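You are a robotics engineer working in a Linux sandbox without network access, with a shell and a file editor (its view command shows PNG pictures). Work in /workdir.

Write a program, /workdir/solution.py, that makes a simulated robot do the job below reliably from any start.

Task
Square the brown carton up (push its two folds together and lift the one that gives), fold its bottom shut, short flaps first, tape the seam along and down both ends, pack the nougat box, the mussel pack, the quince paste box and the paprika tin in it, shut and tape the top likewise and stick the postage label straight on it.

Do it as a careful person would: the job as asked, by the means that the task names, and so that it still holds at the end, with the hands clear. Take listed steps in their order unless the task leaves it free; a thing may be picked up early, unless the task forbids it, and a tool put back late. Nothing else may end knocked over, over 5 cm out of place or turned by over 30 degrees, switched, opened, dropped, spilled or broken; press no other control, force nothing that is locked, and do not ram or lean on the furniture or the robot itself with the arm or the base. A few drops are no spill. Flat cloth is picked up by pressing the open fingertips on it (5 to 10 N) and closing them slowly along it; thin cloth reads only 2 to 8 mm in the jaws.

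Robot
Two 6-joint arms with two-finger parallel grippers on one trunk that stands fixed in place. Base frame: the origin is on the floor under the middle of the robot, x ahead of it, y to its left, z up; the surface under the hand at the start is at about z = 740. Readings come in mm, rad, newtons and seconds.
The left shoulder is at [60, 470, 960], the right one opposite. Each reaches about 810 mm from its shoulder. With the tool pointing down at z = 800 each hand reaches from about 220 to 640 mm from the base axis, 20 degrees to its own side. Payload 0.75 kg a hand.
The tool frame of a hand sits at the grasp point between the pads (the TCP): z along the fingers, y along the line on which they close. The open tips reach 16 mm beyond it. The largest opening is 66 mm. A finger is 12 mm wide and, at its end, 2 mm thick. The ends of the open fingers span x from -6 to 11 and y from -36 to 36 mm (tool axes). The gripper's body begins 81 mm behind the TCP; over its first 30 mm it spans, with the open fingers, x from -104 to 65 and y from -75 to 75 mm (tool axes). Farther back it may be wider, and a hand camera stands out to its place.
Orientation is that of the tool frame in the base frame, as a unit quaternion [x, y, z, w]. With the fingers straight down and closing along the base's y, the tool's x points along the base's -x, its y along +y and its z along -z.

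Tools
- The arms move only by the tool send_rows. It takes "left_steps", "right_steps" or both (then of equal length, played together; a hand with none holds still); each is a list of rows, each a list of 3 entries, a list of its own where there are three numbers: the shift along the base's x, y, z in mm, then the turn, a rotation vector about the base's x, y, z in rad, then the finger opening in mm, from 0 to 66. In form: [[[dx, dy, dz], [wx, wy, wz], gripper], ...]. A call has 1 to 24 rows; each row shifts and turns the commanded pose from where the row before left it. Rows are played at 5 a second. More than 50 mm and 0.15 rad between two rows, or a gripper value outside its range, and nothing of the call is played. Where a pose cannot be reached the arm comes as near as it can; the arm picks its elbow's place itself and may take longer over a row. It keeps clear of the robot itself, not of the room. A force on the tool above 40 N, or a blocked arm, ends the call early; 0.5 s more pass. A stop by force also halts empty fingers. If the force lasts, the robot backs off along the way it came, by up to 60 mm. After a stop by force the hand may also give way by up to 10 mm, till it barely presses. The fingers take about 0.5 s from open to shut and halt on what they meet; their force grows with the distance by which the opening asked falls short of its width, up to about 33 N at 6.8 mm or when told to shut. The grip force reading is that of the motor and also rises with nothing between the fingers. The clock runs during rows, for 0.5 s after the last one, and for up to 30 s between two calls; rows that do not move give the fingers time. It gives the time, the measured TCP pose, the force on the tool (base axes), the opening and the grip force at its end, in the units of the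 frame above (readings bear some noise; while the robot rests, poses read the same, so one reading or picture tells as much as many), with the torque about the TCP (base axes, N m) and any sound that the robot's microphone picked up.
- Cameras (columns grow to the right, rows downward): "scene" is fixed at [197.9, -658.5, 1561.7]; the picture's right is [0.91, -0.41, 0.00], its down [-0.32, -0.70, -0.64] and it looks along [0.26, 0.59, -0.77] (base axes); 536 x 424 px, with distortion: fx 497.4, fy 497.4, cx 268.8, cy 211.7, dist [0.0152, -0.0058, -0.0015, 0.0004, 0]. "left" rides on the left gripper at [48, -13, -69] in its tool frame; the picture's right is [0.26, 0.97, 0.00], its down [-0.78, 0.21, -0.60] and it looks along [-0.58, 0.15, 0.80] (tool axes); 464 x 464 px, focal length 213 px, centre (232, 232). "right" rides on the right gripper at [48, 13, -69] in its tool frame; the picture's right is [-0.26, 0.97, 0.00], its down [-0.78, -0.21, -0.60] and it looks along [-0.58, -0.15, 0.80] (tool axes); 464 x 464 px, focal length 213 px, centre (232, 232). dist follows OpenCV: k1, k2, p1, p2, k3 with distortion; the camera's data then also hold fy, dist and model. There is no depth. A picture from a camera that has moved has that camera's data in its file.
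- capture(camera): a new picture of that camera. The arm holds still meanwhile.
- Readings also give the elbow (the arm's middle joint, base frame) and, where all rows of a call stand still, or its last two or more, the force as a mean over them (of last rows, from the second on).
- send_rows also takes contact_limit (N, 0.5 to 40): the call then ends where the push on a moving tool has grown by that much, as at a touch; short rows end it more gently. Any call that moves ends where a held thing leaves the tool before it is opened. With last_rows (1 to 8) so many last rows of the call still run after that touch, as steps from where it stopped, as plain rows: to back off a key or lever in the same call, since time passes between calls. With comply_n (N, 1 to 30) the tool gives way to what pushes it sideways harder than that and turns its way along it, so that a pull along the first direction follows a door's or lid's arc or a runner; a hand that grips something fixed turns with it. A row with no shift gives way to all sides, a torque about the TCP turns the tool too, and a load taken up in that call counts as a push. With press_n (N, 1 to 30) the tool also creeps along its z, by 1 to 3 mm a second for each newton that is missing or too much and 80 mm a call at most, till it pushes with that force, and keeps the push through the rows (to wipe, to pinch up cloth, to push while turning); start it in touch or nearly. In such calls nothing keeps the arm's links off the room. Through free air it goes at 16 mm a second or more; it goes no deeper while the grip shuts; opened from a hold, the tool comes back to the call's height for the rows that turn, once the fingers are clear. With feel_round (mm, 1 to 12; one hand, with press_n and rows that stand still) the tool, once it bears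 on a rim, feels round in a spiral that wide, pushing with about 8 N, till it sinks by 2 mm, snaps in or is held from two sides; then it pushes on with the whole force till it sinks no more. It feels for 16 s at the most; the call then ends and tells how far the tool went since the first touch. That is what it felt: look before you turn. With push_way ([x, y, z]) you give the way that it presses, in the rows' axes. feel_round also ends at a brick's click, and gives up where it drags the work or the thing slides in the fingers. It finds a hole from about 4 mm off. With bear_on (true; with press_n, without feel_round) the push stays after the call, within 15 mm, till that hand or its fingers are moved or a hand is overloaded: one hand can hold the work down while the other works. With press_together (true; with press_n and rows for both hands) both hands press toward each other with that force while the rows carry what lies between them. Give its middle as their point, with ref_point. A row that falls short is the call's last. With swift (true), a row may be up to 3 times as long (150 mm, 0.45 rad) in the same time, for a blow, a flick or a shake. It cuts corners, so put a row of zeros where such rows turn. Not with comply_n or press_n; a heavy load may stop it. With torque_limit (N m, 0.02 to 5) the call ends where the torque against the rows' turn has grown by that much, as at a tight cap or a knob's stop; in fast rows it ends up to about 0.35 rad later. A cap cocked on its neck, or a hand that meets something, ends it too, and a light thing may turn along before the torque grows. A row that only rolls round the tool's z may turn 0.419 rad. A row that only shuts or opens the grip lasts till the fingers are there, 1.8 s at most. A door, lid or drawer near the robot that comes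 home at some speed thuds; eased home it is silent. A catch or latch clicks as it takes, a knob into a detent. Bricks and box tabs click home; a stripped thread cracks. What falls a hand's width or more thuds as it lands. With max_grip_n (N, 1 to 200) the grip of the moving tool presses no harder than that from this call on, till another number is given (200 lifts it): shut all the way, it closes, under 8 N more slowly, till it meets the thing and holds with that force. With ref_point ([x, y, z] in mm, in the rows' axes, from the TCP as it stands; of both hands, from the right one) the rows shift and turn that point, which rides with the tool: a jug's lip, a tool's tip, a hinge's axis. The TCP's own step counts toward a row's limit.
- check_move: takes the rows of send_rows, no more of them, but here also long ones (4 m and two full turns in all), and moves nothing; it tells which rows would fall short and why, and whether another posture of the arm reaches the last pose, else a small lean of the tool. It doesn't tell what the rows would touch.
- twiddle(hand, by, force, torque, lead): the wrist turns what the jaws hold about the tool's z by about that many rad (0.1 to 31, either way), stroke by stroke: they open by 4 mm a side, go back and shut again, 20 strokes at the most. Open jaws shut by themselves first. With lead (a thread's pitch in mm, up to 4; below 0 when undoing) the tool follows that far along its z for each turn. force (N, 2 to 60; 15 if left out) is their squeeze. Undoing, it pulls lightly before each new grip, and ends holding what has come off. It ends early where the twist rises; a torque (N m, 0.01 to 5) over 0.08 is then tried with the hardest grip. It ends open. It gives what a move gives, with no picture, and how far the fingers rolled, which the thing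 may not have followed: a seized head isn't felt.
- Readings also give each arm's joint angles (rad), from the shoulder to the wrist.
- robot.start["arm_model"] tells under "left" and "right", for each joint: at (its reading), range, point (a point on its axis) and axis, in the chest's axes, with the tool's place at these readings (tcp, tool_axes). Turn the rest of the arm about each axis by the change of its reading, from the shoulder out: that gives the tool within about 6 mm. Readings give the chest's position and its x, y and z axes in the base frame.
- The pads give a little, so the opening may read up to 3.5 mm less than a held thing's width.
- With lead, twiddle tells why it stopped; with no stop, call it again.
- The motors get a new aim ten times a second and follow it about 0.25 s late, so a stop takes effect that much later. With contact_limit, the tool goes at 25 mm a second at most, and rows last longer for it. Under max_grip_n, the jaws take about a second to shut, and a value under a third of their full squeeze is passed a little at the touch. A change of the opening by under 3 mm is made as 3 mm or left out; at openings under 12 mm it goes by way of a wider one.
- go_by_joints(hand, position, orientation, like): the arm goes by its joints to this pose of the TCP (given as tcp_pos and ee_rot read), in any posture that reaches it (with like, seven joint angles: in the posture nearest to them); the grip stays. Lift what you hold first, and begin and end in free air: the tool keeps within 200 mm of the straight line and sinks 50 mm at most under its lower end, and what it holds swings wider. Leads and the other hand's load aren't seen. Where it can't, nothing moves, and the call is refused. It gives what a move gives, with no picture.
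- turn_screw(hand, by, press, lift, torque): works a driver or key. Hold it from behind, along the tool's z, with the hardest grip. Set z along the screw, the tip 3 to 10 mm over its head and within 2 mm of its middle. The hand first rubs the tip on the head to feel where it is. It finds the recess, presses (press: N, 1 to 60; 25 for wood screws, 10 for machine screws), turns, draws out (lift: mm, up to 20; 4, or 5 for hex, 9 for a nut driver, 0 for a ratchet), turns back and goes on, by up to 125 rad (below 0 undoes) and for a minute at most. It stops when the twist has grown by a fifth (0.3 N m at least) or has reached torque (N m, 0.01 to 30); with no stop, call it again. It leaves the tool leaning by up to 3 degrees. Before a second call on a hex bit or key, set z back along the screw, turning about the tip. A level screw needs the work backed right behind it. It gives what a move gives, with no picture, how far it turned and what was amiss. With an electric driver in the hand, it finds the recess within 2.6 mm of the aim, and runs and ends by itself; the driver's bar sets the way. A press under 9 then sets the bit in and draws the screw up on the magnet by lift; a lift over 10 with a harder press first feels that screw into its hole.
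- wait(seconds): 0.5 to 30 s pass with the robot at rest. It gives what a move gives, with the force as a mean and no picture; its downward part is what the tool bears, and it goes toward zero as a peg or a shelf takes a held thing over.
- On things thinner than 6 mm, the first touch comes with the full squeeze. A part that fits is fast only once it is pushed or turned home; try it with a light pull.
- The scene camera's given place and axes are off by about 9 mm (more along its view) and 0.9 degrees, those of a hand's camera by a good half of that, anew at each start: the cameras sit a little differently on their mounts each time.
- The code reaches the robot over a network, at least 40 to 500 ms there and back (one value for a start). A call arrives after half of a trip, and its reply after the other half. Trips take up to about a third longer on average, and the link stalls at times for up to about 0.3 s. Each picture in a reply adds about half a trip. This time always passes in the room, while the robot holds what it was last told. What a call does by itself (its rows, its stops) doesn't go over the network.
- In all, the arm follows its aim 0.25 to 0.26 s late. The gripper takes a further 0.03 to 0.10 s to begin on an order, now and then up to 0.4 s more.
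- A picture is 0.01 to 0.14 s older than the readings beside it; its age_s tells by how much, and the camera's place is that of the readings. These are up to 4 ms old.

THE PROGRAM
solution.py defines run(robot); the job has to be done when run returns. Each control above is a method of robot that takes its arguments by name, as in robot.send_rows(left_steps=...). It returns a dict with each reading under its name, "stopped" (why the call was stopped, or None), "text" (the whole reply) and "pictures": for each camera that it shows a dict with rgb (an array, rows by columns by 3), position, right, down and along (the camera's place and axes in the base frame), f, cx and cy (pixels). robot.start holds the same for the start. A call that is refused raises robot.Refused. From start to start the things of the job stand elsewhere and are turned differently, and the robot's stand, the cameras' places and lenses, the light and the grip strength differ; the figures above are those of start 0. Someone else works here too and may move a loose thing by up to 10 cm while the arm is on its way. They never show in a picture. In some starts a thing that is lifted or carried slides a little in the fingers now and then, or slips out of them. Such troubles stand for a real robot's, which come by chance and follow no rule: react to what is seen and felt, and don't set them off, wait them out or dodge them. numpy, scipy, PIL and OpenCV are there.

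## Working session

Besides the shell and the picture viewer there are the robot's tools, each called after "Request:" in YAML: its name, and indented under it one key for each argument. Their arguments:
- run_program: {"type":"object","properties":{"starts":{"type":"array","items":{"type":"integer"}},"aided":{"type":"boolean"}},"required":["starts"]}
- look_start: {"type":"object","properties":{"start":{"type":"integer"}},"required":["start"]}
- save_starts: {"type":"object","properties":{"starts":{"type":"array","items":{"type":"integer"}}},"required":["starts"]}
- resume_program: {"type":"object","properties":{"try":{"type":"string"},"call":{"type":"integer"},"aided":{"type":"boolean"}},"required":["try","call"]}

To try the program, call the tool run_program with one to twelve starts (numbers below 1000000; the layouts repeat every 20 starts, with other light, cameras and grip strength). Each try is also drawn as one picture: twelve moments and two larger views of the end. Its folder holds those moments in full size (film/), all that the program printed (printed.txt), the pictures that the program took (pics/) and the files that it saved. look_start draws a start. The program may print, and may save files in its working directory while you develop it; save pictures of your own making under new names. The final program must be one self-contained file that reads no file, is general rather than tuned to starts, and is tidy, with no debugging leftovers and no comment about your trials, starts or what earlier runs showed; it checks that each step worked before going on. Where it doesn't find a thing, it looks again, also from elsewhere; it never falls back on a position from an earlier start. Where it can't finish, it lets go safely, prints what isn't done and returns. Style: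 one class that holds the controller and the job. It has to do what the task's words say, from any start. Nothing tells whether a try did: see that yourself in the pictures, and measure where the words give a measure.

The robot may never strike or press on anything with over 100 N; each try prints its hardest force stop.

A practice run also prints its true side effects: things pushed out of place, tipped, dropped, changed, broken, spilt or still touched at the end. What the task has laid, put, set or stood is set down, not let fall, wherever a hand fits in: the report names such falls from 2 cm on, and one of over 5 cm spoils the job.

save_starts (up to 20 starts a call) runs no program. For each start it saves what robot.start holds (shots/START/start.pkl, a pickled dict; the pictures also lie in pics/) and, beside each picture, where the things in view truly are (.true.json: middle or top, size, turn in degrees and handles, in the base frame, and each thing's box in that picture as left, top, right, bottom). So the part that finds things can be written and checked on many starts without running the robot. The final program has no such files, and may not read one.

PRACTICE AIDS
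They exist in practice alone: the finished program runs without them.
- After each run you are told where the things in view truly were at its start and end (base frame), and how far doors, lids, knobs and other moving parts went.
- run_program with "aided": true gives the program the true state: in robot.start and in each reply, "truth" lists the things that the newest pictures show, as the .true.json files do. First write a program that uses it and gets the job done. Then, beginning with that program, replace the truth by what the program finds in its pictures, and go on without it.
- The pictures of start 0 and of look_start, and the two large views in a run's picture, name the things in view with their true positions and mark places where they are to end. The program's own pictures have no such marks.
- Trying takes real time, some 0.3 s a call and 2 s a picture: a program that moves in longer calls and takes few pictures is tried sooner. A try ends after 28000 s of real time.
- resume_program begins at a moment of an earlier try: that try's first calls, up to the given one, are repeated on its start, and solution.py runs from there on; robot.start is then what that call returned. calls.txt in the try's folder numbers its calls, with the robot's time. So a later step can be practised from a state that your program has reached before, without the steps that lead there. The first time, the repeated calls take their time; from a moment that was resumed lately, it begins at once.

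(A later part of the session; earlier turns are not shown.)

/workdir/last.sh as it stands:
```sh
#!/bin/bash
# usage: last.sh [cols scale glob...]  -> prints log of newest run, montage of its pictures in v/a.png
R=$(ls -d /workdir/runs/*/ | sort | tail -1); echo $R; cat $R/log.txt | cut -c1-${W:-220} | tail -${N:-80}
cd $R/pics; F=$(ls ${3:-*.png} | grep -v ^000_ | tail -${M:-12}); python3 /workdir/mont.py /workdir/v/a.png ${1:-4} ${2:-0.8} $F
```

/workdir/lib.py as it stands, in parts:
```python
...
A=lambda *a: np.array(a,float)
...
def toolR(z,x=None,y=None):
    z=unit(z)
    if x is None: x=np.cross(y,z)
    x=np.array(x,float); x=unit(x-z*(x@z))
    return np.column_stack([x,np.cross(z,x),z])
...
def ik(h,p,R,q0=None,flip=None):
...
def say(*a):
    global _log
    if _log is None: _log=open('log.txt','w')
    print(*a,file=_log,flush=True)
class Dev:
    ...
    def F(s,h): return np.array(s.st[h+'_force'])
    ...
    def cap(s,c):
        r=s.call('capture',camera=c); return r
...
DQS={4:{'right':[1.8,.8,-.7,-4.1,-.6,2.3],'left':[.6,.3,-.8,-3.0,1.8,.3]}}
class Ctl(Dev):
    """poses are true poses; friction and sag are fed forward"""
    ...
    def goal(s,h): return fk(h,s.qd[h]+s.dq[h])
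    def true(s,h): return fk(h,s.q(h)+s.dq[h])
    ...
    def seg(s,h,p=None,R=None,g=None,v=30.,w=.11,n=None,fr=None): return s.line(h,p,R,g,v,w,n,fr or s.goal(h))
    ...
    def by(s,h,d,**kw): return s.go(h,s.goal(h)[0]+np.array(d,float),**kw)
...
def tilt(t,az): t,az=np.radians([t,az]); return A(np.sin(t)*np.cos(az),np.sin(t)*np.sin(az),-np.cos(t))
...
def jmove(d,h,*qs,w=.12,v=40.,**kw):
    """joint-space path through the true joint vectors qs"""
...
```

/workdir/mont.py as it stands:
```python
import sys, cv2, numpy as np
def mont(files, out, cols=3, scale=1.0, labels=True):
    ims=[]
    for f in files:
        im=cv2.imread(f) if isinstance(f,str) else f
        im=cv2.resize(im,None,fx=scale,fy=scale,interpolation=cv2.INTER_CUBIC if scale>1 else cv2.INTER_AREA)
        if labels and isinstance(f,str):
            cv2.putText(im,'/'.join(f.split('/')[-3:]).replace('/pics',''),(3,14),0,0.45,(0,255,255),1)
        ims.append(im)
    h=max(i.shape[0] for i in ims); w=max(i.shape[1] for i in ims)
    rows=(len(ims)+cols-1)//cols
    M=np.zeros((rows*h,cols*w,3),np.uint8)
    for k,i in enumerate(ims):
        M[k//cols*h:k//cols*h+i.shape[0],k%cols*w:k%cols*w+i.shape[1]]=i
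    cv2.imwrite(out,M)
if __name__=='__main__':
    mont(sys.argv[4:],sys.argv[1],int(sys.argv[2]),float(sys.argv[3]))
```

View /workdir/v/a.png

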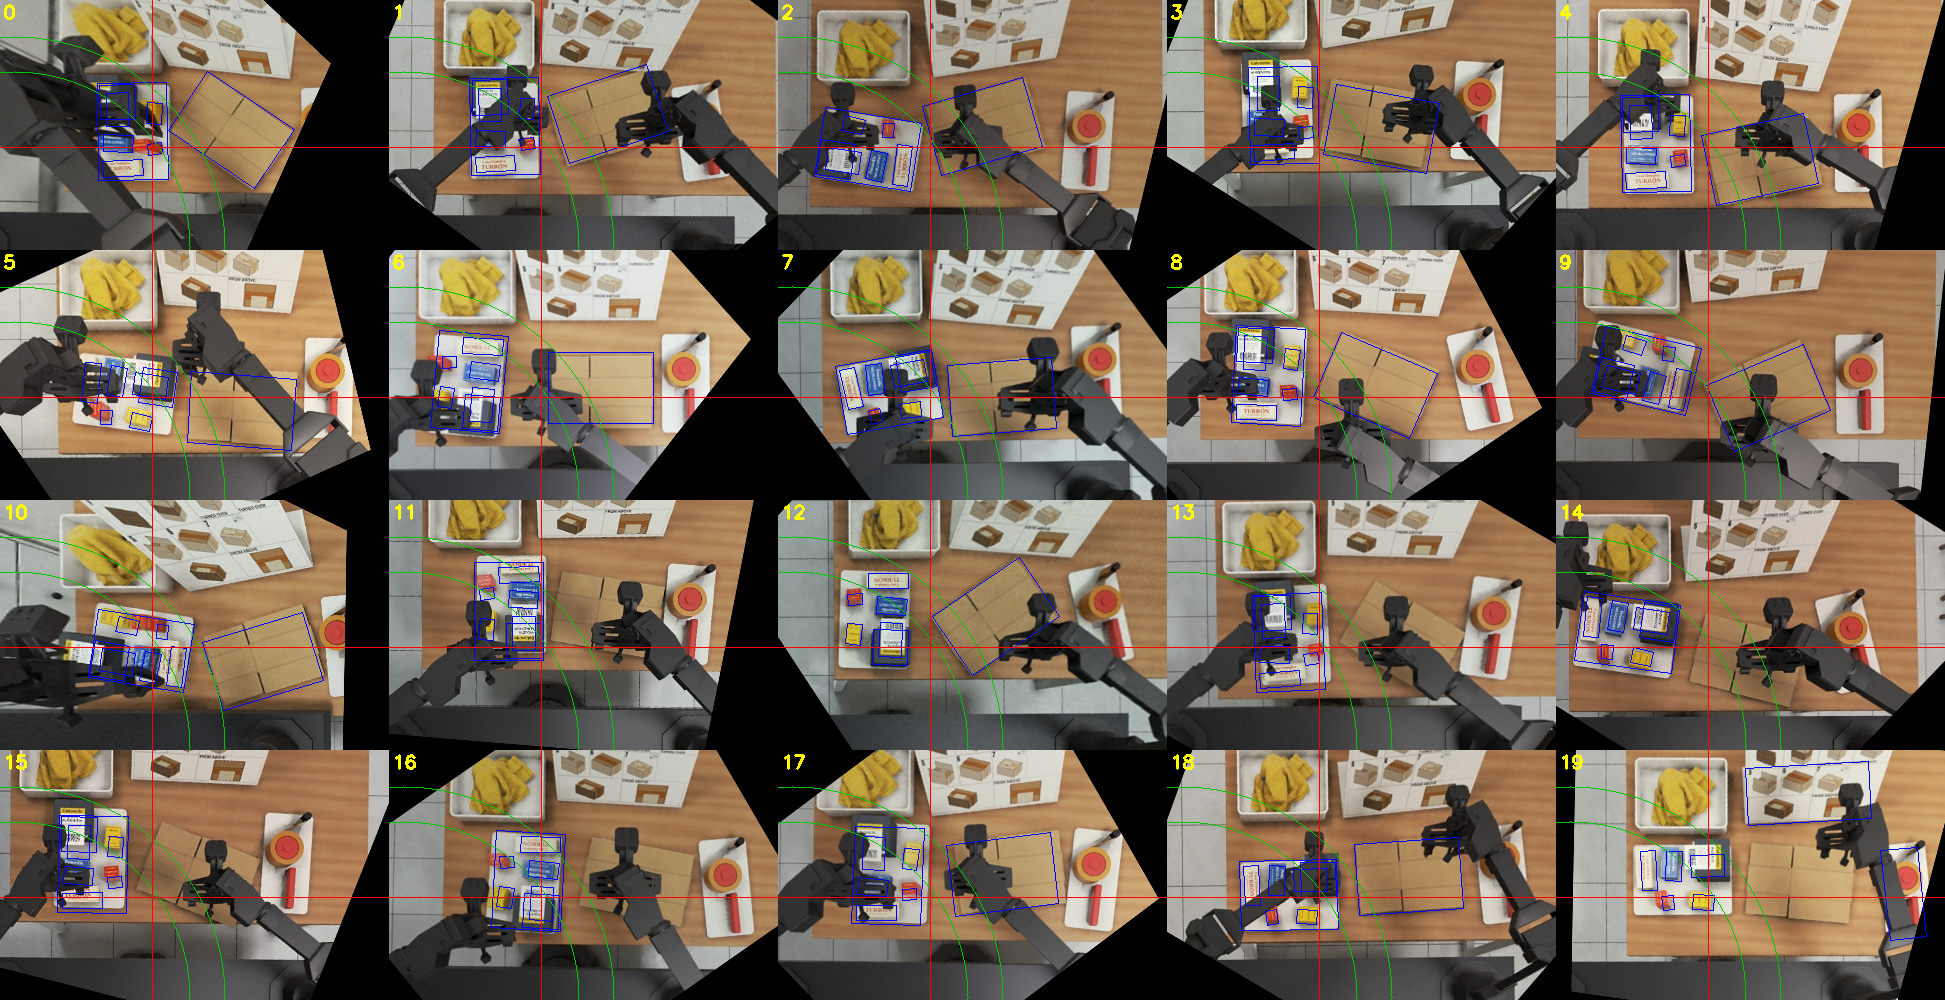

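```bash
cd /workdir && cat > solution.py <<'EOF'
import sys; sys.path.insert(0,'/workdir')
from lib import *
import lib
def run(robot):
    d=Ctl(robot,DQS[6]); d.rep=lambda *h:None
    def pose(h,p,t,kind='open'):
        az=-90 if h=='left' else 90
        if kind=='flat': R=toolR(tilt(t,az),[-1,0,0]); o=A(0,2*np.sign(-R[2,1]),16)
        else: R=toolR(tilt(t,az),-tilt(90,az)); o=A(4 if t>0 else -4,0,16)
        return A(*p)-R@o,R
    def at(h,p,t,kind='open',n=None,v=25): return d.seg(h,*pose(h,p,t,kind),g=66 if kind=='open' else 0,n=n,v=v)
    def theta():
        d.cap('scene'); T={t['name'][13:]:t for t in d.last_truth}
        return [T[n]['now'] if n[0] in 'lr' else 180-T[n]['now'] for n in T if n.endswith('wall')][0]
    d.by('left',[0,0,90]); d.by('right',[0,0,90])
    jmove(d,'right',ik('right',*pose('right',(434,-392,850),8),flip=0)); jmove(d,'left',ik('left',*pose('left',(434,0,850),30),flip=0))
    first=True
    for kind,tl,tr,hh in (('open',28,10,25),('open',45,10,25),('open',45,5,60),('flat',45,8,40),('side',45,8,40),('open',35,12,45),('flat',35,12,40)):
        theta(); I=d.truth['inside']['top']; x=I[0]+42; yA=I[1]+105; yC=I[1]-250
        d.run({'left':at('left',(x,yA+25,800),tl,kind),'right':at('right',(x,yC-18,800),tr)})
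        d.run({'left':at('left',(x,yA+20,742),tl,kind,v=15),'right':at('right',(x,yC-18,742),tr,v=15)})
        d.run({'left':at('left',(x,yA+2,742),tl,kind,v=10)})
        d.run({'right':at('right',(x,yC+24,742),tr,v=8)})
        dy=355-np.sqrt(355**2-hh**2); d.run({'right':at('right',(x,yC+24+dy,742+hh+6),tr,v=8)})
        log=[]
        for k in range(8):
            r=d.run({'right':at('right',(x,yC+24+dy+5*k,742+hh+6-5*k*hh/355),tr,n=3)}); th=theta(); F=d.F('right')
            log.append('%.0f:%.1f'%(-F[1],th))
            if r['stopped'] or th>4 or np.linalg.norm(F)>35: break
        say(kind,tl,tr,hh,'inside z',d.truth['inside']['top'][2],' '.join(log),'| left',d.F('left'),d.true('left')[0]-d.goal('left')[0])
        d.run({'right':at('right',(x,yC-12,748),tr,v=8)})
EOF
```

```text
(no output)
```

Request:
resume_program:
  try: "runs/009_start6"
  call: 70
  aided: true

```text
start 6: the program crashed; ended at 165 s after 95 calls; force stops 3, the hardest at 48 N; side effects: pc label feed is still touched; carton left top is still touched; picture: runs/024_start6/film.png
truly, at the start (base frame, mm): brown carton middle [431.0, -128.0, 742.0], turned -90.0 degrees; nougat box middle [572.0, 200.0, 759.0], turned 87.0 degrees; brown carton inside top [388.0, -128.0, 816.0], turned -90.0 degrees; mussel pack middle [486.0, 193.0, 762.0], turned 82.0 degrees; quince paste box middle [398.0, 326.0, 766.0], turned 81.0 degrees; paprika tin middle [518.0, 315.0, 781.0], turned 91.0 degrees; postage label middle [372.0, 203.0, 823.0], turned 85.0 degrees; label feeder middle [346.0, 206.0, 785.0], turned 85.0 degrees; brown carton left bottom flap middle [349.0, -95.0, 748.0], turned to 0.0 degrees (shut 90.0, open 0.0); brown carton front bottom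 flap middle [345.0, -128.0, 742.0], turned to 0.0 degrees (shut 90.0, open 0.0); brown carton left wall middle [431.0, -95.0, 748.0], turned to 2.0 degrees (shut 90.0, open 0.0); parcel board middle [451.0, 246.0, 744.0], turned 85.0 degrees; brown carton left top flap middle [512.0, -95.0, 748.0], turned to 0.0 degrees (shut 90.0, open 0.0); brown carton back bottom flap middle [346.0, -273.0, 751.0], turned to 0.0 degrees (shut 90.0, open 0.0); brown carton front top flap middle [516.0, -128.0, 742.0], turned to 0.0 degrees (shut 90.0, open 0.0); brown carton back wall middle [431.0, -273.0, 751.0], turned to 178.0 degrees (shut 90.0, open 0.0)
truly, at the end (base frame, mm): brown carton middle [235.0, -152.0, 98.0], turned -78.0 degrees; nougat box middle [578.0, 198.0, 759.0], turned 89.0 degrees; mussel pack middle [492.0, 188.0, 762.0], turned 84.0 degrees; quince paste box middle [396.0, 329.0, 766.0], turned 69.0 degrees; paprika tin middle [519.0, 312.0, 781.0], turned 93.0 degrees; postage label middle [353.0, 249.0, 823.0], turned 95.0 degrees; label feeder middle [328.0, 247.0, 785.0], turned 95.0 degrees; parcel board middle [455.0, 241.0, 744.0], turned 87.0 degrees; tape gun board middle [460.0, -490.0, 744.0], turned -90.0 degrees; red tape gun middle [468.0, -492.0, 777.0], turned -1.0 degrees; carton leaflet middle [770.0, -180.0, 873.0], turned -90.0 degrees; washing basin middle [770.0, 225.0, 770.0], turned -90.0 degrees; yellow t-shirt middle [773.0, 235.0, 776.0], its own corners (two of the hem, then the upper outer ends) [[694.0, 230.0, 745.0], [766.0, 239.0, 745.0], [822.0, 136.0, 745.0], [718.0, 311.0, 745.0]], the middle of its top edge [856.0, 213.0, 749.0], 20% lying open
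truly, parts that move: brown carton left bottom flap turns from 90 (shut) to 0 (open) degrees: 0 at the start, -1.5 to 0.1 on the way, -1.2 at the end; brown carton front bottom flap turns from 90 (shut) to 0 (open) degrees: 0 at the start, 0 to 2.1 on the way, 0.3 at the end; brown carton left wall turns from 90 (shut) to 0 (open) degrees: 2 at the start, 2 to 12.6 on the way, 2.1 at the end; brown carton left top flap turns from 90 (shut) to 0 (open) degrees: 0 at the start, -0.1 to 0.1 on the way, -0.1 at the end; brown carton back bottom flap turns from 90 (shut) to 0 (open) degrees: 0 at the start, 0 to 0.3 on the way, 0.3 at the end; brown carton front top flap turns from 90 (shut) to 0 (open) degrees: 0 at the start, 0 to 0.9 on the way, 0.3 at the end; brown carton back wall turns from 90 (shut) to 0 (open) degrees: 178 at the start, 167.4 to 178 on the way, 178 at the end; brown carton back top flap turns from 90 (shut) to 0 (open) degrees: 0 at the start, 0 to 0.2 on the way, 0.2 at the end
loaded /workdir/runs/009_start6/ck_60.80.pkl
Traceback (most recent call last):
  File "solution.py", line 27, in run
    r=d.run({'right':at('right',(x,yC+24+dy+5*k,742+hh+6-5*k*hh/355),tr,n=3)}); th=theta(); F=d.F('right')
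                                                                                   ~~~~~^^
  File "solution.py", line 14, in theta
    return [T[n]['now'] if n[0] in 'lr' else 180-T[n]['now'] for n in T if n.endswith('wall')][0]
           ~~~~~~~~~~~~~~~~~~~~~~~~~~~~~~~~~~~~~~~~~~~~~~~~~~~~~~~~~~~~~~~~~~~~~~~~~~~~~~~~~~~^^^
IndexError: list index out of range
```

```bash
cd /workdir && W=220 M=12 ./last.sh 4 .7
```

```text
/workdir/runs/024_start6/
    q [ 0.13  0.26  1.91  0.17  0.98 -1.52]
    q [ 0.77  0.73  1.23  0.5   0.87 -1.03]
open 28 10 25 inside z 818.0 18:12.6 | left [-2.8 11.8 10.7] [ 7.49  9.05 -1.97]
open 45 10 25 inside z 824.0 23:2.0 28:2.0 32:2.0 35:2.0 | left [-8.6 17.2 14.6] [4.81 4.8  0.66]
open 45 5 60 inside z 833.0 21:2.0 27:2.0 32:2.0 33:2.1 37:2.1 | left [-10.2  19.9  15.8] [ 5.94  6.2  -0.1 ]
flat 45 8 40 inside z 828.0 17:2.0 22:2.0 27:2.0 29:2.0 31:2.0 35:2.0 | left [-3.5 19.2 10.8] [14.48 11.51 -3.33]
side 45 8 40 inside z 817.0 0:2.1 1:2.1 4:2.1 4:2.1 4:2.1 4:2.1 4:2.1 4:2.1 | left [-3.3  2.6  6.9] [ 0.93 -0.96 -0.11]
  SOUND heard thud, thud
  STOPPED stopped in row 4 (left hand): the force on the tool passed its limit at 48 N (the readings are from after the stop); the commanded pose is now the measured one
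  STOPPED stopped in row 5 (left hand): the force on the tool passed its limit at 41 N (the readings are from after the stop); the commanded pose is now the measured one
```

```bash
cd /workdir
cat > solution.py <<'EOF'
import sys; sys.path.insert(0,'/workdir')
from lib import *
def run(robot):
    d=Ctl(robot,DQS[6]); p0,R0=d.pose('right')
    for x,y in ((120,-150),(140,-150),(160,-150),(180,-150),(200,-150),(220,-150),(250,-150),(60,-150),(0,-150),(160,-300),(200,-300),(240,-470),(200,-470),(160,-650),(200,-650),(160,-760)):
        rows=[[[x-p0[0],y-p0[1],0],[0,0,0],0]]+[[[0,0,960-p0[2]],[0,0,0],0]]+[[[0,0,-10],[0,0,0],0]]*22
        t=robot.check_move(right_steps=rows)['text']; say(x,y,t[:230].replace('\n',' / '))
EOF
```

```text
(no output)
```

Request:
run_program:
  starts: [6]
  aided: true

```text
start 6: the program ran to its end; ended at 1 s after 16 calls; force stops 0; side effects: none; picture: runs/025_start6/film.png
truly, at the start (base frame, mm): brown carton middle [431.0, -128.0, 742.0], turned -90.0 degrees; nougat box middle [572.0, 200.0, 759.0], turned 87.0 degrees; brown carton inside top [388.0, -128.0, 816.0], turned -90.0 degrees; mussel pack middle [486.0, 193.0, 762.0], turned 82.0 degrees; quince paste box middle [398.0, 326.0, 766.0], turned 81.0 degrees; paprika tin middle [518.0, 315.0, 781.0], turned 91.0 degrees; postage label middle [372.0, 203.0, 823.0], turned 85.0 degrees; label feeder middle [346.0, 206.0, 785.0], turned 85.0 degrees; brown carton left bottom flap middle [349.0, -95.0, 748.0], turned to 0.0 degrees (shut 90.0, open 0.0); brown carton front bottom flap middle [345.0, -128.0, 742.0], turned to 0.0 degrees (shut 90.0, open 0.0); brown carton left wall middle [431.0, -95.0, 748.0], turned to 2.0 degrees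 (shut 90.0, open 0.0); parcel board middle [451.0, 246.0, 744.0], turned 85.0 degrees; brown carton left top flap middle [512.0, -95.0, 748.0], turned to 0.0 degrees (shut 90.0, open 0.0); brown carton back bottom flap middle [346.0, -273.0, 751.0], turned to 0.0 degrees (shut 90.0, open 0.0); brown carton front top flap middle [516.0, -128.0, 742.0], turned to 0.0 degrees (shut 90.0, open 0.0); brown carton back wall middle [431.0, -273.0, 751.0], turned to 178.0 degrees (shut 90.0, open 0.0)
truly, at the end (base frame, mm): brown carton middle [431.0, -128.0, 742.0], turned -90.0 degrees; nougat box middle [572.0, 200.0, 759.0], turned 87.0 degrees; brown carton inside top [388.0, -128.0, 816.0], turned -90.0 degrees; mussel pack middle [486.0, 193.0, 762.0], turned 82.0 degrees; quince paste box middle [398.0, 326.0, 766.0], turned 81.0 degrees; paprika tin middle [518.0, 315.0, 781.0], turned 91.0 degrees; postage label middle [372.0, 203.0, 823.0], turned 85.0 degrees; label feeder middle [346.0, 206.0, 785.0], turned 85.0 degrees; brown carton left bottom flap middle [349.0, -95.0, 748.0], turned to 0.0 degrees (shut 90.0, open 0.0); brown carton front bottom flap middle [345.0, -128.0, 742.0], turned to 0.0 degrees (shut 90.0, open 0.0); brown carton left wall middle [431.0, -95.0, 748.0], turned to 2.0 degrees (shut 90.0, open 0.0); parcel board middle [451.0, 246.0, 744.0], turned 85.0 degrees; brown carton left top flap middle [512.0, -95.0, 748.0], turned to 0.0 degrees (shut 90.0, open 0.0); brown carton back bottom flap middle [346.0, -273.0, 751.0], turned to 0.0 degrees (shut 90.0, open 0.0); brown carton front top flap middle [516.0, -128.0, 742.0], turned to 0.0 degrees (shut 90.0, open 0.0); brown carton back wall middle [431.0, -273.0, 751.0], turned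 to 178.0 degrees (shut 90.0, open 0.0)
truly, parts that move: brown carton left bottom flap turns from 90 (shut) to 0 (open) degrees: 0 at the start, 0 to 0 on the way, 0 at the end; brown carton front bottom flap turns from 90 (shut) to 0 (open) degrees: 0 at the start, 0 to 0 on the way, 0 at the end; brown carton left wall turns from 90 (shut) to 0 (open) degrees: 2 at the start, 2 to 2 on the way, 2 at the end; brown carton left top flap turns from 90 (shut) to 0 (open) degrees: 0 at the start, 0 to 0 on the way, 0 at the end; brown carton back bottom flap turns from 90 (shut) to 0 (open) degrees: 0 at the start, 0 to 0 on the way, 0 at the end; brown carton front top flap turns from 90 (shut) to 0 (open) degrees: 0 at the start, 0 to 0 on the way, 0 at the end; brown carton back wall turns from 90 (shut) to 0 (open) degrees: 178 at the start, 178 to 178 on the way, 178 at the end
```

```bash
cd /workdir && cat $(ls -d runs/*/ | sort | tail -1)log.txt | cut -c1-250
```

```text
120 -150 right hand would fall short: row 15, 16, 17, 18, 19, 20, 21, 22, 23, 24 (row 15: the arm would meet the robot's body; short by 13.0 mm and 0.0 rad; no clear posture reaches the last pose from here)
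140 -150 right hand would fall short: row 15, 16, 17, 18, 19, 20, 21, 22, 23, 24 (row 15: the arm would meet the robot's body; short by 13.0 mm and 0.0 rad; no clear posture reaches the last pose from here)
160 -150 right hand would fall short: row 15, 16, 17, 18, 19, 20, 21, 22, 23, 24 (row 15: the arm would meet the robot's body; short by 13.0 mm and 0.0 rad; no clear posture reaches the last pose from here)
180 -150 right hand would fall short: row 15, 16, 17, 18, 19, 20, 21, 22, 23, 24 (row 15: the arm would meet the robot's body; short by 13.0 mm and 0.0 rad; no clear posture reaches the last pose from here)
200 -150 right hand would fall short: row 20, 21, 22, 23, 24 (row 20: the arm would meet the robot's body; short by 6.0 mm and 0.0 rad; no clear posture reaches the last pose from here; it does with the tool turned by [0.0, 0.524, 0.0] rad
220 -150 right hand would fall short: row 23, 24 (row 23: the arm would meet the robot's body; short by 6.0 mm and 0.0 rad; no clear posture reaches the last pose from here; it does with the tool turned by [0.0, 0.262, 0.0] rad about the b
250 -150 every row is in reach
60 -150 right hand would fall short: row 14, 15, 16, 17, 18, 19, 20, 21, 22, 23, 24 (row 14: the arm would meet the robot's body; short by 4.0 mm and 0.0 rad; no clear posture reaches the last pose from here)
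0 -150 right hand would fall short: row 15, 16, 17, 18, 19, 20, 21, 22, 23, 24 (row 15: the arm would meet the robot's body; short by 13.0 mm and 0.0 rad; no clear posture reaches the last pose from here)
160 -300 right hand would fall short: row 14, 15, 16, 17, 18, 19, 20, 21, 22, 23, 24 (row 14: the arm would meet the robot's body; short by 4.0 mm and 0.0 rad; no clear posture reaches the last pose from here)
200 -300 right hand would fall short: row 20, 21, 22, 23, 24 (row 20: the arm would meet the robot's body; short by 5.0 mm and 0.0 rad; no clear posture reaches the last pose from here; it does with the tool turned by [0.0, 0.524, 0.0] rad
240 -470 right hand would fall short: row 24 (row 24: the arm would meet the robot's body; short by 7.0 mm and 0.0 rad; no clear posture reaches the last pose from here; it does with the tool turned by [-0.192, 0.192, 0.0] rad about the ba
200 -470 right hand would fall short: row 16, 17, 18, 19, 20, 21, 22, 23, 24 (row 16: the arm would meet the robot's body; short by 7.0 mm and 0.0 rad; no clear posture reaches the last pose from here; it does with the tool turned by [0.0,
160 -650 right hand would fall short: row 18, 19, 20, 21, 22, 23, 24 (row 18: the arm would meet the robot's body; short by 11.0 mm and 0.0 rad; no clear posture reaches the last pose from here; it does with the tool turned by [0.262, 0.0,
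200 -650 right hand would fall short: row 20, 21, 22, 23, 24 (row 20: the arm would meet the robot's body; short by 6.0 mm and 0.0 rad; no clear posture reaches the last pose from here; it does with the tool turned by [-0.192, 0.192, 0.0] 
160 -760 every row is in reach
```

```bash
cd /workdir && ls && cat lib.py
```

```text
__pycache__
an1.py
an2.py
an3.py
an4.py
an5.py
cam.py
last.sh
lay.py
lib.py
mont.py
pics
runs
shots
solution.py
start0
tr.py
v
import numpy as np, time, os, pickle, cv2
from scipy.spatial.transform import Rotation as Rot
np.set_printoptions(suppress=True,precision=2,linewidth=200)
A=lambda *a: np.array(a,float)
def unit(v): v=np.array(v,float); return v/np.linalg.norm(v)
def rv(v): return Rot.from_rotvec(v).as_matrix()
def lg(R): return Rot.from_matrix(R).as_rotvec()
def Rz(a): c,s=np.cos(a),np.sin(a); return np.array([[c,-s,0],[s,c,0],[0,0,1.]])
def Ry(a): c,s=np.cos(a),np.sin(a); return np.array([[c,0,s],[0,1.,0],[-s,0,c]])
def toolR(z,x=None,y=None):
    z=unit(z)
    if x is None: x=np.cross(y,z)
    x=np.array(x,float); x=unit(x-z*(x@z))
    return np.column_stack([x,np.cross(z,x),z])
SG={'left':-1.,'right':1.}
LO=A(-3.054,-1.815,.035,-3.054,-1.832,-3.054); HI=A(3.054,1.221,3.106,3.054,2.199,3.054)
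LU=np.hypot(300,60.); AU=np.arctan2(60,300); LF=300.; LT=199.7
def fk(h,q,full=False):
    s=SG[h]; S=A(60,-470*s,960); R1=Rz(s*q[0])
    E=S+R1@Ry(q[1]+AU)@A(0,0,LU); R3=R1@Ry(q[1]+q[2]); W=E+R3[:,2]*LF
    R4=R3@Rz(s*q[3]); R5=R4@Ry(q[4]); R=R5@Rz(s*q[5]); p=W+R[:,2]*LT
    if not full: return p,R
    ax=[A(0,0,s),R1[:,1],R1[:,1],s*R3[:,2],R4[:,1],s*R[:,2]]; pt=[S,S,E,W,W,W]
    Jm=np.array([np.r_[np.cross(a,p-o),a] for a,o in zip(ax,pt)]).T
    return p,R,Jm,E,W
def ik(h,p,R,q0=None,flip=None):
    s=SG[h]; W=np.array(p,float)-R[:,2]*LT-A(60,-470*s,960)
    q1=s*np.arctan2(W[1],W[0]); r=np.hypot(W[0],W[1]); d=np.linalg.norm(W)
    c=(d*d-LU*LU-LF*LF)/(2*LU*LF)
    if abs(c)>1: return None
    b=np.arccos(c); q2=np.arctan2(r,W[2])-np.arctan2(LF*np.sin(b),LU+LF*c)-AU; q3=b+AU
    M=(Rz(s*q1)@Ry(q2+q3)).T@R
    q5=np.arccos(np.clip(M[2,2],-1,1)); a=np.arctan2(M[1,2],M[0,2]); g=np.arctan2(M[2,1],-M[2,0])
    wrap=lambda x:(x+np.pi)%(2*np.pi)-np.pi
    sol=[A(q1,q2,q3,s*a,q5,s*g),A(q1,q2,q3,wrap(s*a+np.pi),-q5,wrap(s*g+np.pi))]
    if flip is not None: return sol[flip]
    if q0 is None: return sol[0]
    return min(sol,key=lambda q:np.abs(q-q0).sum())
def ok(q,m=0.03): return q is not None and (q>LO+m).all() and (q<HI-m).all()

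_log=None
def say(*a):
    global _log
    if _log is None: _log=open('log.txt','w')
    print(*a,file=_log,flush=True)
class Dev:
    def __init__(s, robot, state=None):
        s.r=robot; s.st=robot.start; s.n=0; s.log=[]
        s.cmd={h:s.pose(h) for h in SG}
        s.grip={h:66. for h in SG}
        s.truth={}
        s.take(s.st)
        import glob
        if s.st['t']>0:
            for f in sorted(glob.glob('/workdir/runs/*/ck_%.2f.pkl'%s.st['t']))[::-1]:
                d=pickle.load(open(f,'rb'))
                if np.allclose(d['st']['right_tcp_pos'],s.st['right_tcp_pos'],atol=.5) and np.allclose(d['st']['left_tcp_pos'],s.st['left_tcp_pos'],atol=.5):
                    d.pop('st'); s.__dict__.update(d); print('loaded',f); break
            else: print('NO CHECKPOINT')
    def ck(s,name=''):
        s.call('wait',seconds=.5)
        d={k:v for k,v in s.__dict__.items() if k not in('r','log')}
        pickle.dump(d,open('ck_%.2f.pkl'%s.st['t'],'wb')); print('CHECKPOINT',name,'call',s.n,'t',s.st['t'])
    def take(s,r):
        for t in r.get('truth',[]): s.truth[t['name'].replace('brown carton ','')]=t
    def call(s,name,**kw):
        r=getattr(s.r,name)(**kw); s.n+=1
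        if 't' in r: s.st=r
        if name=='capture': s.take(r)
        if r.get('stopped'): say('  STOPPED',r['stopped'])
        for k in r:
            if 'sound' in k or 'hear' in k: say('  SOUND',k,r[k])
        return r
    def pose(s,h): return np.array(s.st[h+'_tcp_pos'],float),Rot.from_quat(s.st[h+'_ee_rot']).as_matrix()
    def q(s,h): return np.array(s.st[h+'_joint angles'])[[0,1,3,4,5,6]]
    def F(s,h): return np.array(s.st[h+'_force'])
    def play(s,paths,**kw):
        """paths: hand -> list of (p,R,grip), one per row"""
        n=max(len(v) for v in paths.values()); rows={h:[] for h in paths}
        for i in range(n):
            step={}
            for h,P in paths.items():
                p,R,g=P[min(i,len(P)-1)]; p0,R0=s.cmd[h]; g=s.grip[h] if g is None else g; s.grip[h]=g
                step[h]=(p-p0,lg(R@R0.T),float(g)); s.cmd[h]=(np.array(p,float),R)
            m=int(max(max(np.linalg.norm(a)/49,np.linalg.norm(b)/.148) for a,b,g in step.values()))+1
            for h,(a,b,g) in step.items(): rows[h]+=[[(a/m).tolist(),(b/m).tolist(),g]]*m
        n=len(next(iter(rows.values())))
        for i in range(0,n,24):
            r=s.call('send_rows',**{h+'_steps':v[i:i+24] for h,v in rows.items()},**kw)
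            if r['stopped']: return r
        return r
    def line(s,h,p,R=None,g=None,v=45.,w=.14,n=None,fr=None):
        p0,R0=fr or s.cmd[h]; p=p0 if p is None else np.array(p,float); R=R0 if R is None else R
        a=lg(R@R0.T)
        n=n or int(max(1,np.ceil(np.linalg.norm(p-p0)/v),np.ceil(np.linalg.norm(a)/w)))
        return [(p0+(p-p0)*k/n,rv(a*k/n)@R0,g) for k in range(1,n+1)]
    def move(s,h,p,R=None,g=None,v=45.,w=.14,n=None,**kw):
        r=s.play({h:s.line(h,p,R,g,v,w,n)},**kw); s.show(h); return r
    def show(s,*hs):
        for h in hs:
            p,R=s.pose(h); pc,Rc=s.cmd[h]
            say(f"[{s.n}] {h} at {p} err {p-pc} {np.degrees(lg(R@Rc.T)).round(1)} F {s.F(h)} gap {s.st[h+'_finger_gap']} gf {s.st[h+'_grasp_force']}")
    def cap(s,c):
        r=s.call('capture',camera=c); return r
    def tr(s,*keys):
        for n,t in s.truth.items():
            if any(k in n for k in keys): say('    ',n,{k:v for k,v in t.items() if k in('centre','now','yaw','tilt','top','size') or k not in('name','box','axis','pivot','handles','moves','shut_open','foot_top_z')})

DEAD=A(3,14,7.5,4.5,5.5,4.5)/1000; SAG=A(0,17,3,0,2,0)/1000
DQS={4:{'right':[1.8,.8,-.7,-4.1,-.6,2.3],'left':[.6,.3,-.8,-3.0,1.8,.3]}}
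class Ctl(Dev):
    """poses are true poses; friction and sag are fed forward"""
    def __init__(s,robot,dq=None):
        s.dq={h:np.radians(dq[h]) for h in SG} if dq else None
        s.fs={h:np.zeros(6) for h in SG}; s.sag={h:SAG.copy() for h in SG}; s.qd={}
        Dev.__init__(s,robot)
        for h in SG: s.qd.setdefault(h,s.q(h))
    def goal(s,h): return fk(h,s.qd[h]+s.dq[h])
    def true(s,h): return fk(h,s.q(h)+s.dq[h])
    def solve(s,h,p,R,q0=None):
        q=ik(h,p,R,(s.qd[h] if q0 is None else q0)+s.dq[h])
        if q is None: raise Exception(f'out of reach {h} {p}')
        q=q-s.dq[h]
        if not ok(q,0): say('  LIMIT',h,q)
        return q
    def goj(s,h,p,R,flip=0):
        q=ik(h,np.array(p,float),R,flip=flip)-s.dq[h]; s.fs[h]=np.clip((q-s.q(h))/.003,-1,1); qc=q+s.fs[h]*DEAD-s.sag[h]; pc,Rc=fk(h,qc)
        s.call('go_by_joints',hand=h,position=pc.tolist(),orientation=Rot.from_matrix(Rc).as_quat().tolist(),like=np.insert(qc,2,0).tolist())
        s.cmd[h]=(pc,Rc); s.qd[h]=q; s.rep(h)
    def run(s,paths,**kw):
        """paths: hand -> list of (p,R,grip) true poses"""
        out={}
        for h,P in paths.items():
            out[h]=[]
            for p,R,g in P:
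                q=s.solve(h,p,R); s.fs[h]=np.clip(s.fs[h]+(q-s.qd[h])/.002,-1,1); s.qd[h]=q
                out[h].append(fk(h,q+s.fs[h]*DEAD-s.sag[h])+(g,))
        r=s.play(out,**kw); s.rep(*paths)
        if r['stopped'] and 'now the measured' in r['stopped']:
            for h in SG:
                s.cmd[h]=s.pose(h); s.qd[h]=s.q(h); s.fs[h]=np.clip(s.sag[h]/DEAD,-1,1)
        return r
    def seg(s,h,p=None,R=None,g=None,v=30.,w=.11,n=None,fr=None): return s.line(h,p,R,g,v,w,n,fr or s.goal(h))
    def go(s,h,p=None,R=None,g=None,v=30.,w=.11,n=None,**kw): return s.run({h:s.seg(h,p,R,g,v,w,n)},**kw)
    def by(s,h,d,**kw): return s.go(h,s.goal(h)[0]+np.array(d,float),**kw)
    def settle(s,h,n=2,tol=1.5):
        for _ in range(n):
            if np.linalg.norm(s.true(h)[0]-s.goal(h)[0])<tol: break
            p,R=s.goal(h); e=s.q(h)-s.qd[h]
            s.sag[h]=s.sag[h]+np.clip(e*.7,-.006,.006); s.qd[h]=s.q(h); s.run({h:[(p,R,None)]})
    def rep(s,*hs):
        for h in hs:
            p,R=s.true(h); pc,Rc=s.goal(h)
            I=lambda v:' '.join('%.0f'%x for x in v)
            say(f"[{s.n}] {h[0]} {I(p)} | e {I(p-pc)} | F {I(s.F(h))}"+(f" | gap {s.st[h+'_finger_gap']} gf {s.st[h+'_grasp_force']}" if s.grip[h]<66 else ''))
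    def state(s,c='scene'):
        s.cap(c); T=s.truth; 
        new=[t['name'].replace('brown carton ','') for t in s.last_truth]
        ab=lambda n:''.join(w[0] for w in n.split()); walls=[T[n]['now'] if n[0] in 'lr' else 180-T[n]['now'] for n in new if n.endswith('wall')]
        I=lambda v:' '.join('%.0f'%x for x in v)
        say('    th',*['%.1f'%w for w in walls[:1]],'|',' '.join(f"{ab(n)[:2]} {T[n]['now']:.0f}" for n in sorted(new,key=lambda n:ab(n)[1::-1]) if n.endswith('flap') and abs(T[n]['now'])>1.5),'| in',I(T['inside']['top']),T['inside']['yaw'],*(['| c',I(T['brown carton']['centre']),T['brown carton']['yaw'],T['brown carton']['tilt']] if 'brown carton' in new else []))
    def take(s,r):
        if 'truth' in r: s.last_truth=r['truth']
        Dev.take(s,r)
DQS[6]={'right':[.3,-.8,1.2,.3,-2.1,-.6],'left':[.5,.5,-.7,-1.3,.3,-.5]}
def tilt(t,az): t,az=np.radians([t,az]); return A(np.sin(t)*np.cos(az),np.sin(t)*np.sin(az),-np.cos(t))
def look(h,eye,at,up):
    """tool pose whose camera stands at eye and looks at at"""
    s=SG[h]; along=unit([-.58,-.15*s,.8]); down=unit([-.78,-.21*s,-.6]); Rc=toolR(along,y=down)
    R=toolR(np.array(at,float)-eye,y=-np.array(up,float))@Rc.T
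    return np.array(eye,float)-R@A(48,13*s,-69),R
def shot(d,h):
    r=d.cap(h); c=r['pictures'][h]; pl,Rl=d.true(h); p0,R0=d.pose(h); M=Rl@R0.T
    return dict(im=c['rgb'][...,::-1].copy(),C=pl+M@(np.array(c['position'])-p0),R=M@np.column_stack([c['right'],c['down'],c['along']]),f=c['f'],cx=c['cx'],cy=c['cy'])
def ortho(c,o,e1,e2,r1,r2,st=.5,grid=50,gam=1.):
    a,b=np.meshgrid(np.arange(*r1,st),np.arange(*r2,st)); P=np.array(o,float)+a[...,None]*np.array(e1,float)+b[...,None]*np.array(e2,float)
    X=(P-c['C'])@c['R']; z=np.maximum(X[...,2],1e-3); im=cv2.remap(c['im'],(c['cx']+c['f']*X[...,0]/z).astype('f'),(c['cy']+c['f']*X[...,1]/z).astype('f'),cv2.INTER_CUBIC)
    im=(255*(im/255.)**gam).astype('u1'); H,W=im.shape[:2]
    if grid:
        for v in range(int(np.ceil(r1[0]/grid))*grid,int(r1[1]),grid): k=int((v-r1[0])/st); cv2.line(im,(k,0),(k,H),(0,200,0),1); cv2.putText(im,str(v),(k,H-4),0,.4,(255,0,0))
        for v in range(int(np.ceil(r2[0]/grid))*grid,int(r2[1]),grid): k=int((v-r2[0])/st); cv2.line(im,(0,k),(W,k),(0,200,0),1); cv2.putText(im,str(v),(0,k-2),0,.4,(255,0,0))
    return im
def view(d,h,eye,at):
    best=None; eye=A(*eye); at=A(*at); n=unit(at-eye); u0=unit(np.cross(n,A(.3,.5,.8)))
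    for az in range(0,360,15):
        p,R=look(h,eye,at,rv(n*np.radians(az))@u0)
        for f in (0,1):
            q=ik(h,p,R,flip=f)
            if ok(q,.1) and abs(q[4])>.15:
                c=np.abs(q-d.q(h)).sum()
                if best is None or c<best[0]: best=(c,p,R,f)
    if best is None: say('none',eye); return
    try: d.goj(h,*best[1:]); return shot(d,h)
    except d.r.Refused as e: say(e)
def jmove(d,h,*qs,w=.12,v=40.,**kw):
    """joint-space path through the true joint vectors qs"""
    q0=d.qd[h]+d.dq[h]; P=[]
    for q in qs:
        ps=[fk(h,q0+(q-q0)*k/20) for k in range(21)]
        n=int(np.ceil(max(20*max(np.linalg.norm(a[0]-b[0]) for a,b in zip(ps,ps[1:]))/v,20*max(np.linalg.norm(lg(a[1]@b[1].T)) for a,b in zip(ps,ps[1:]))/w,np.abs(q-q0).max()/.2,1)))
        P+=[fk(h,q0+(q-q0)*k/n)+(None,) for k in range(1,n+1)]; q0=q
    r=d.run({h:P},**kw); say('    q',d.q(h)); return r
```

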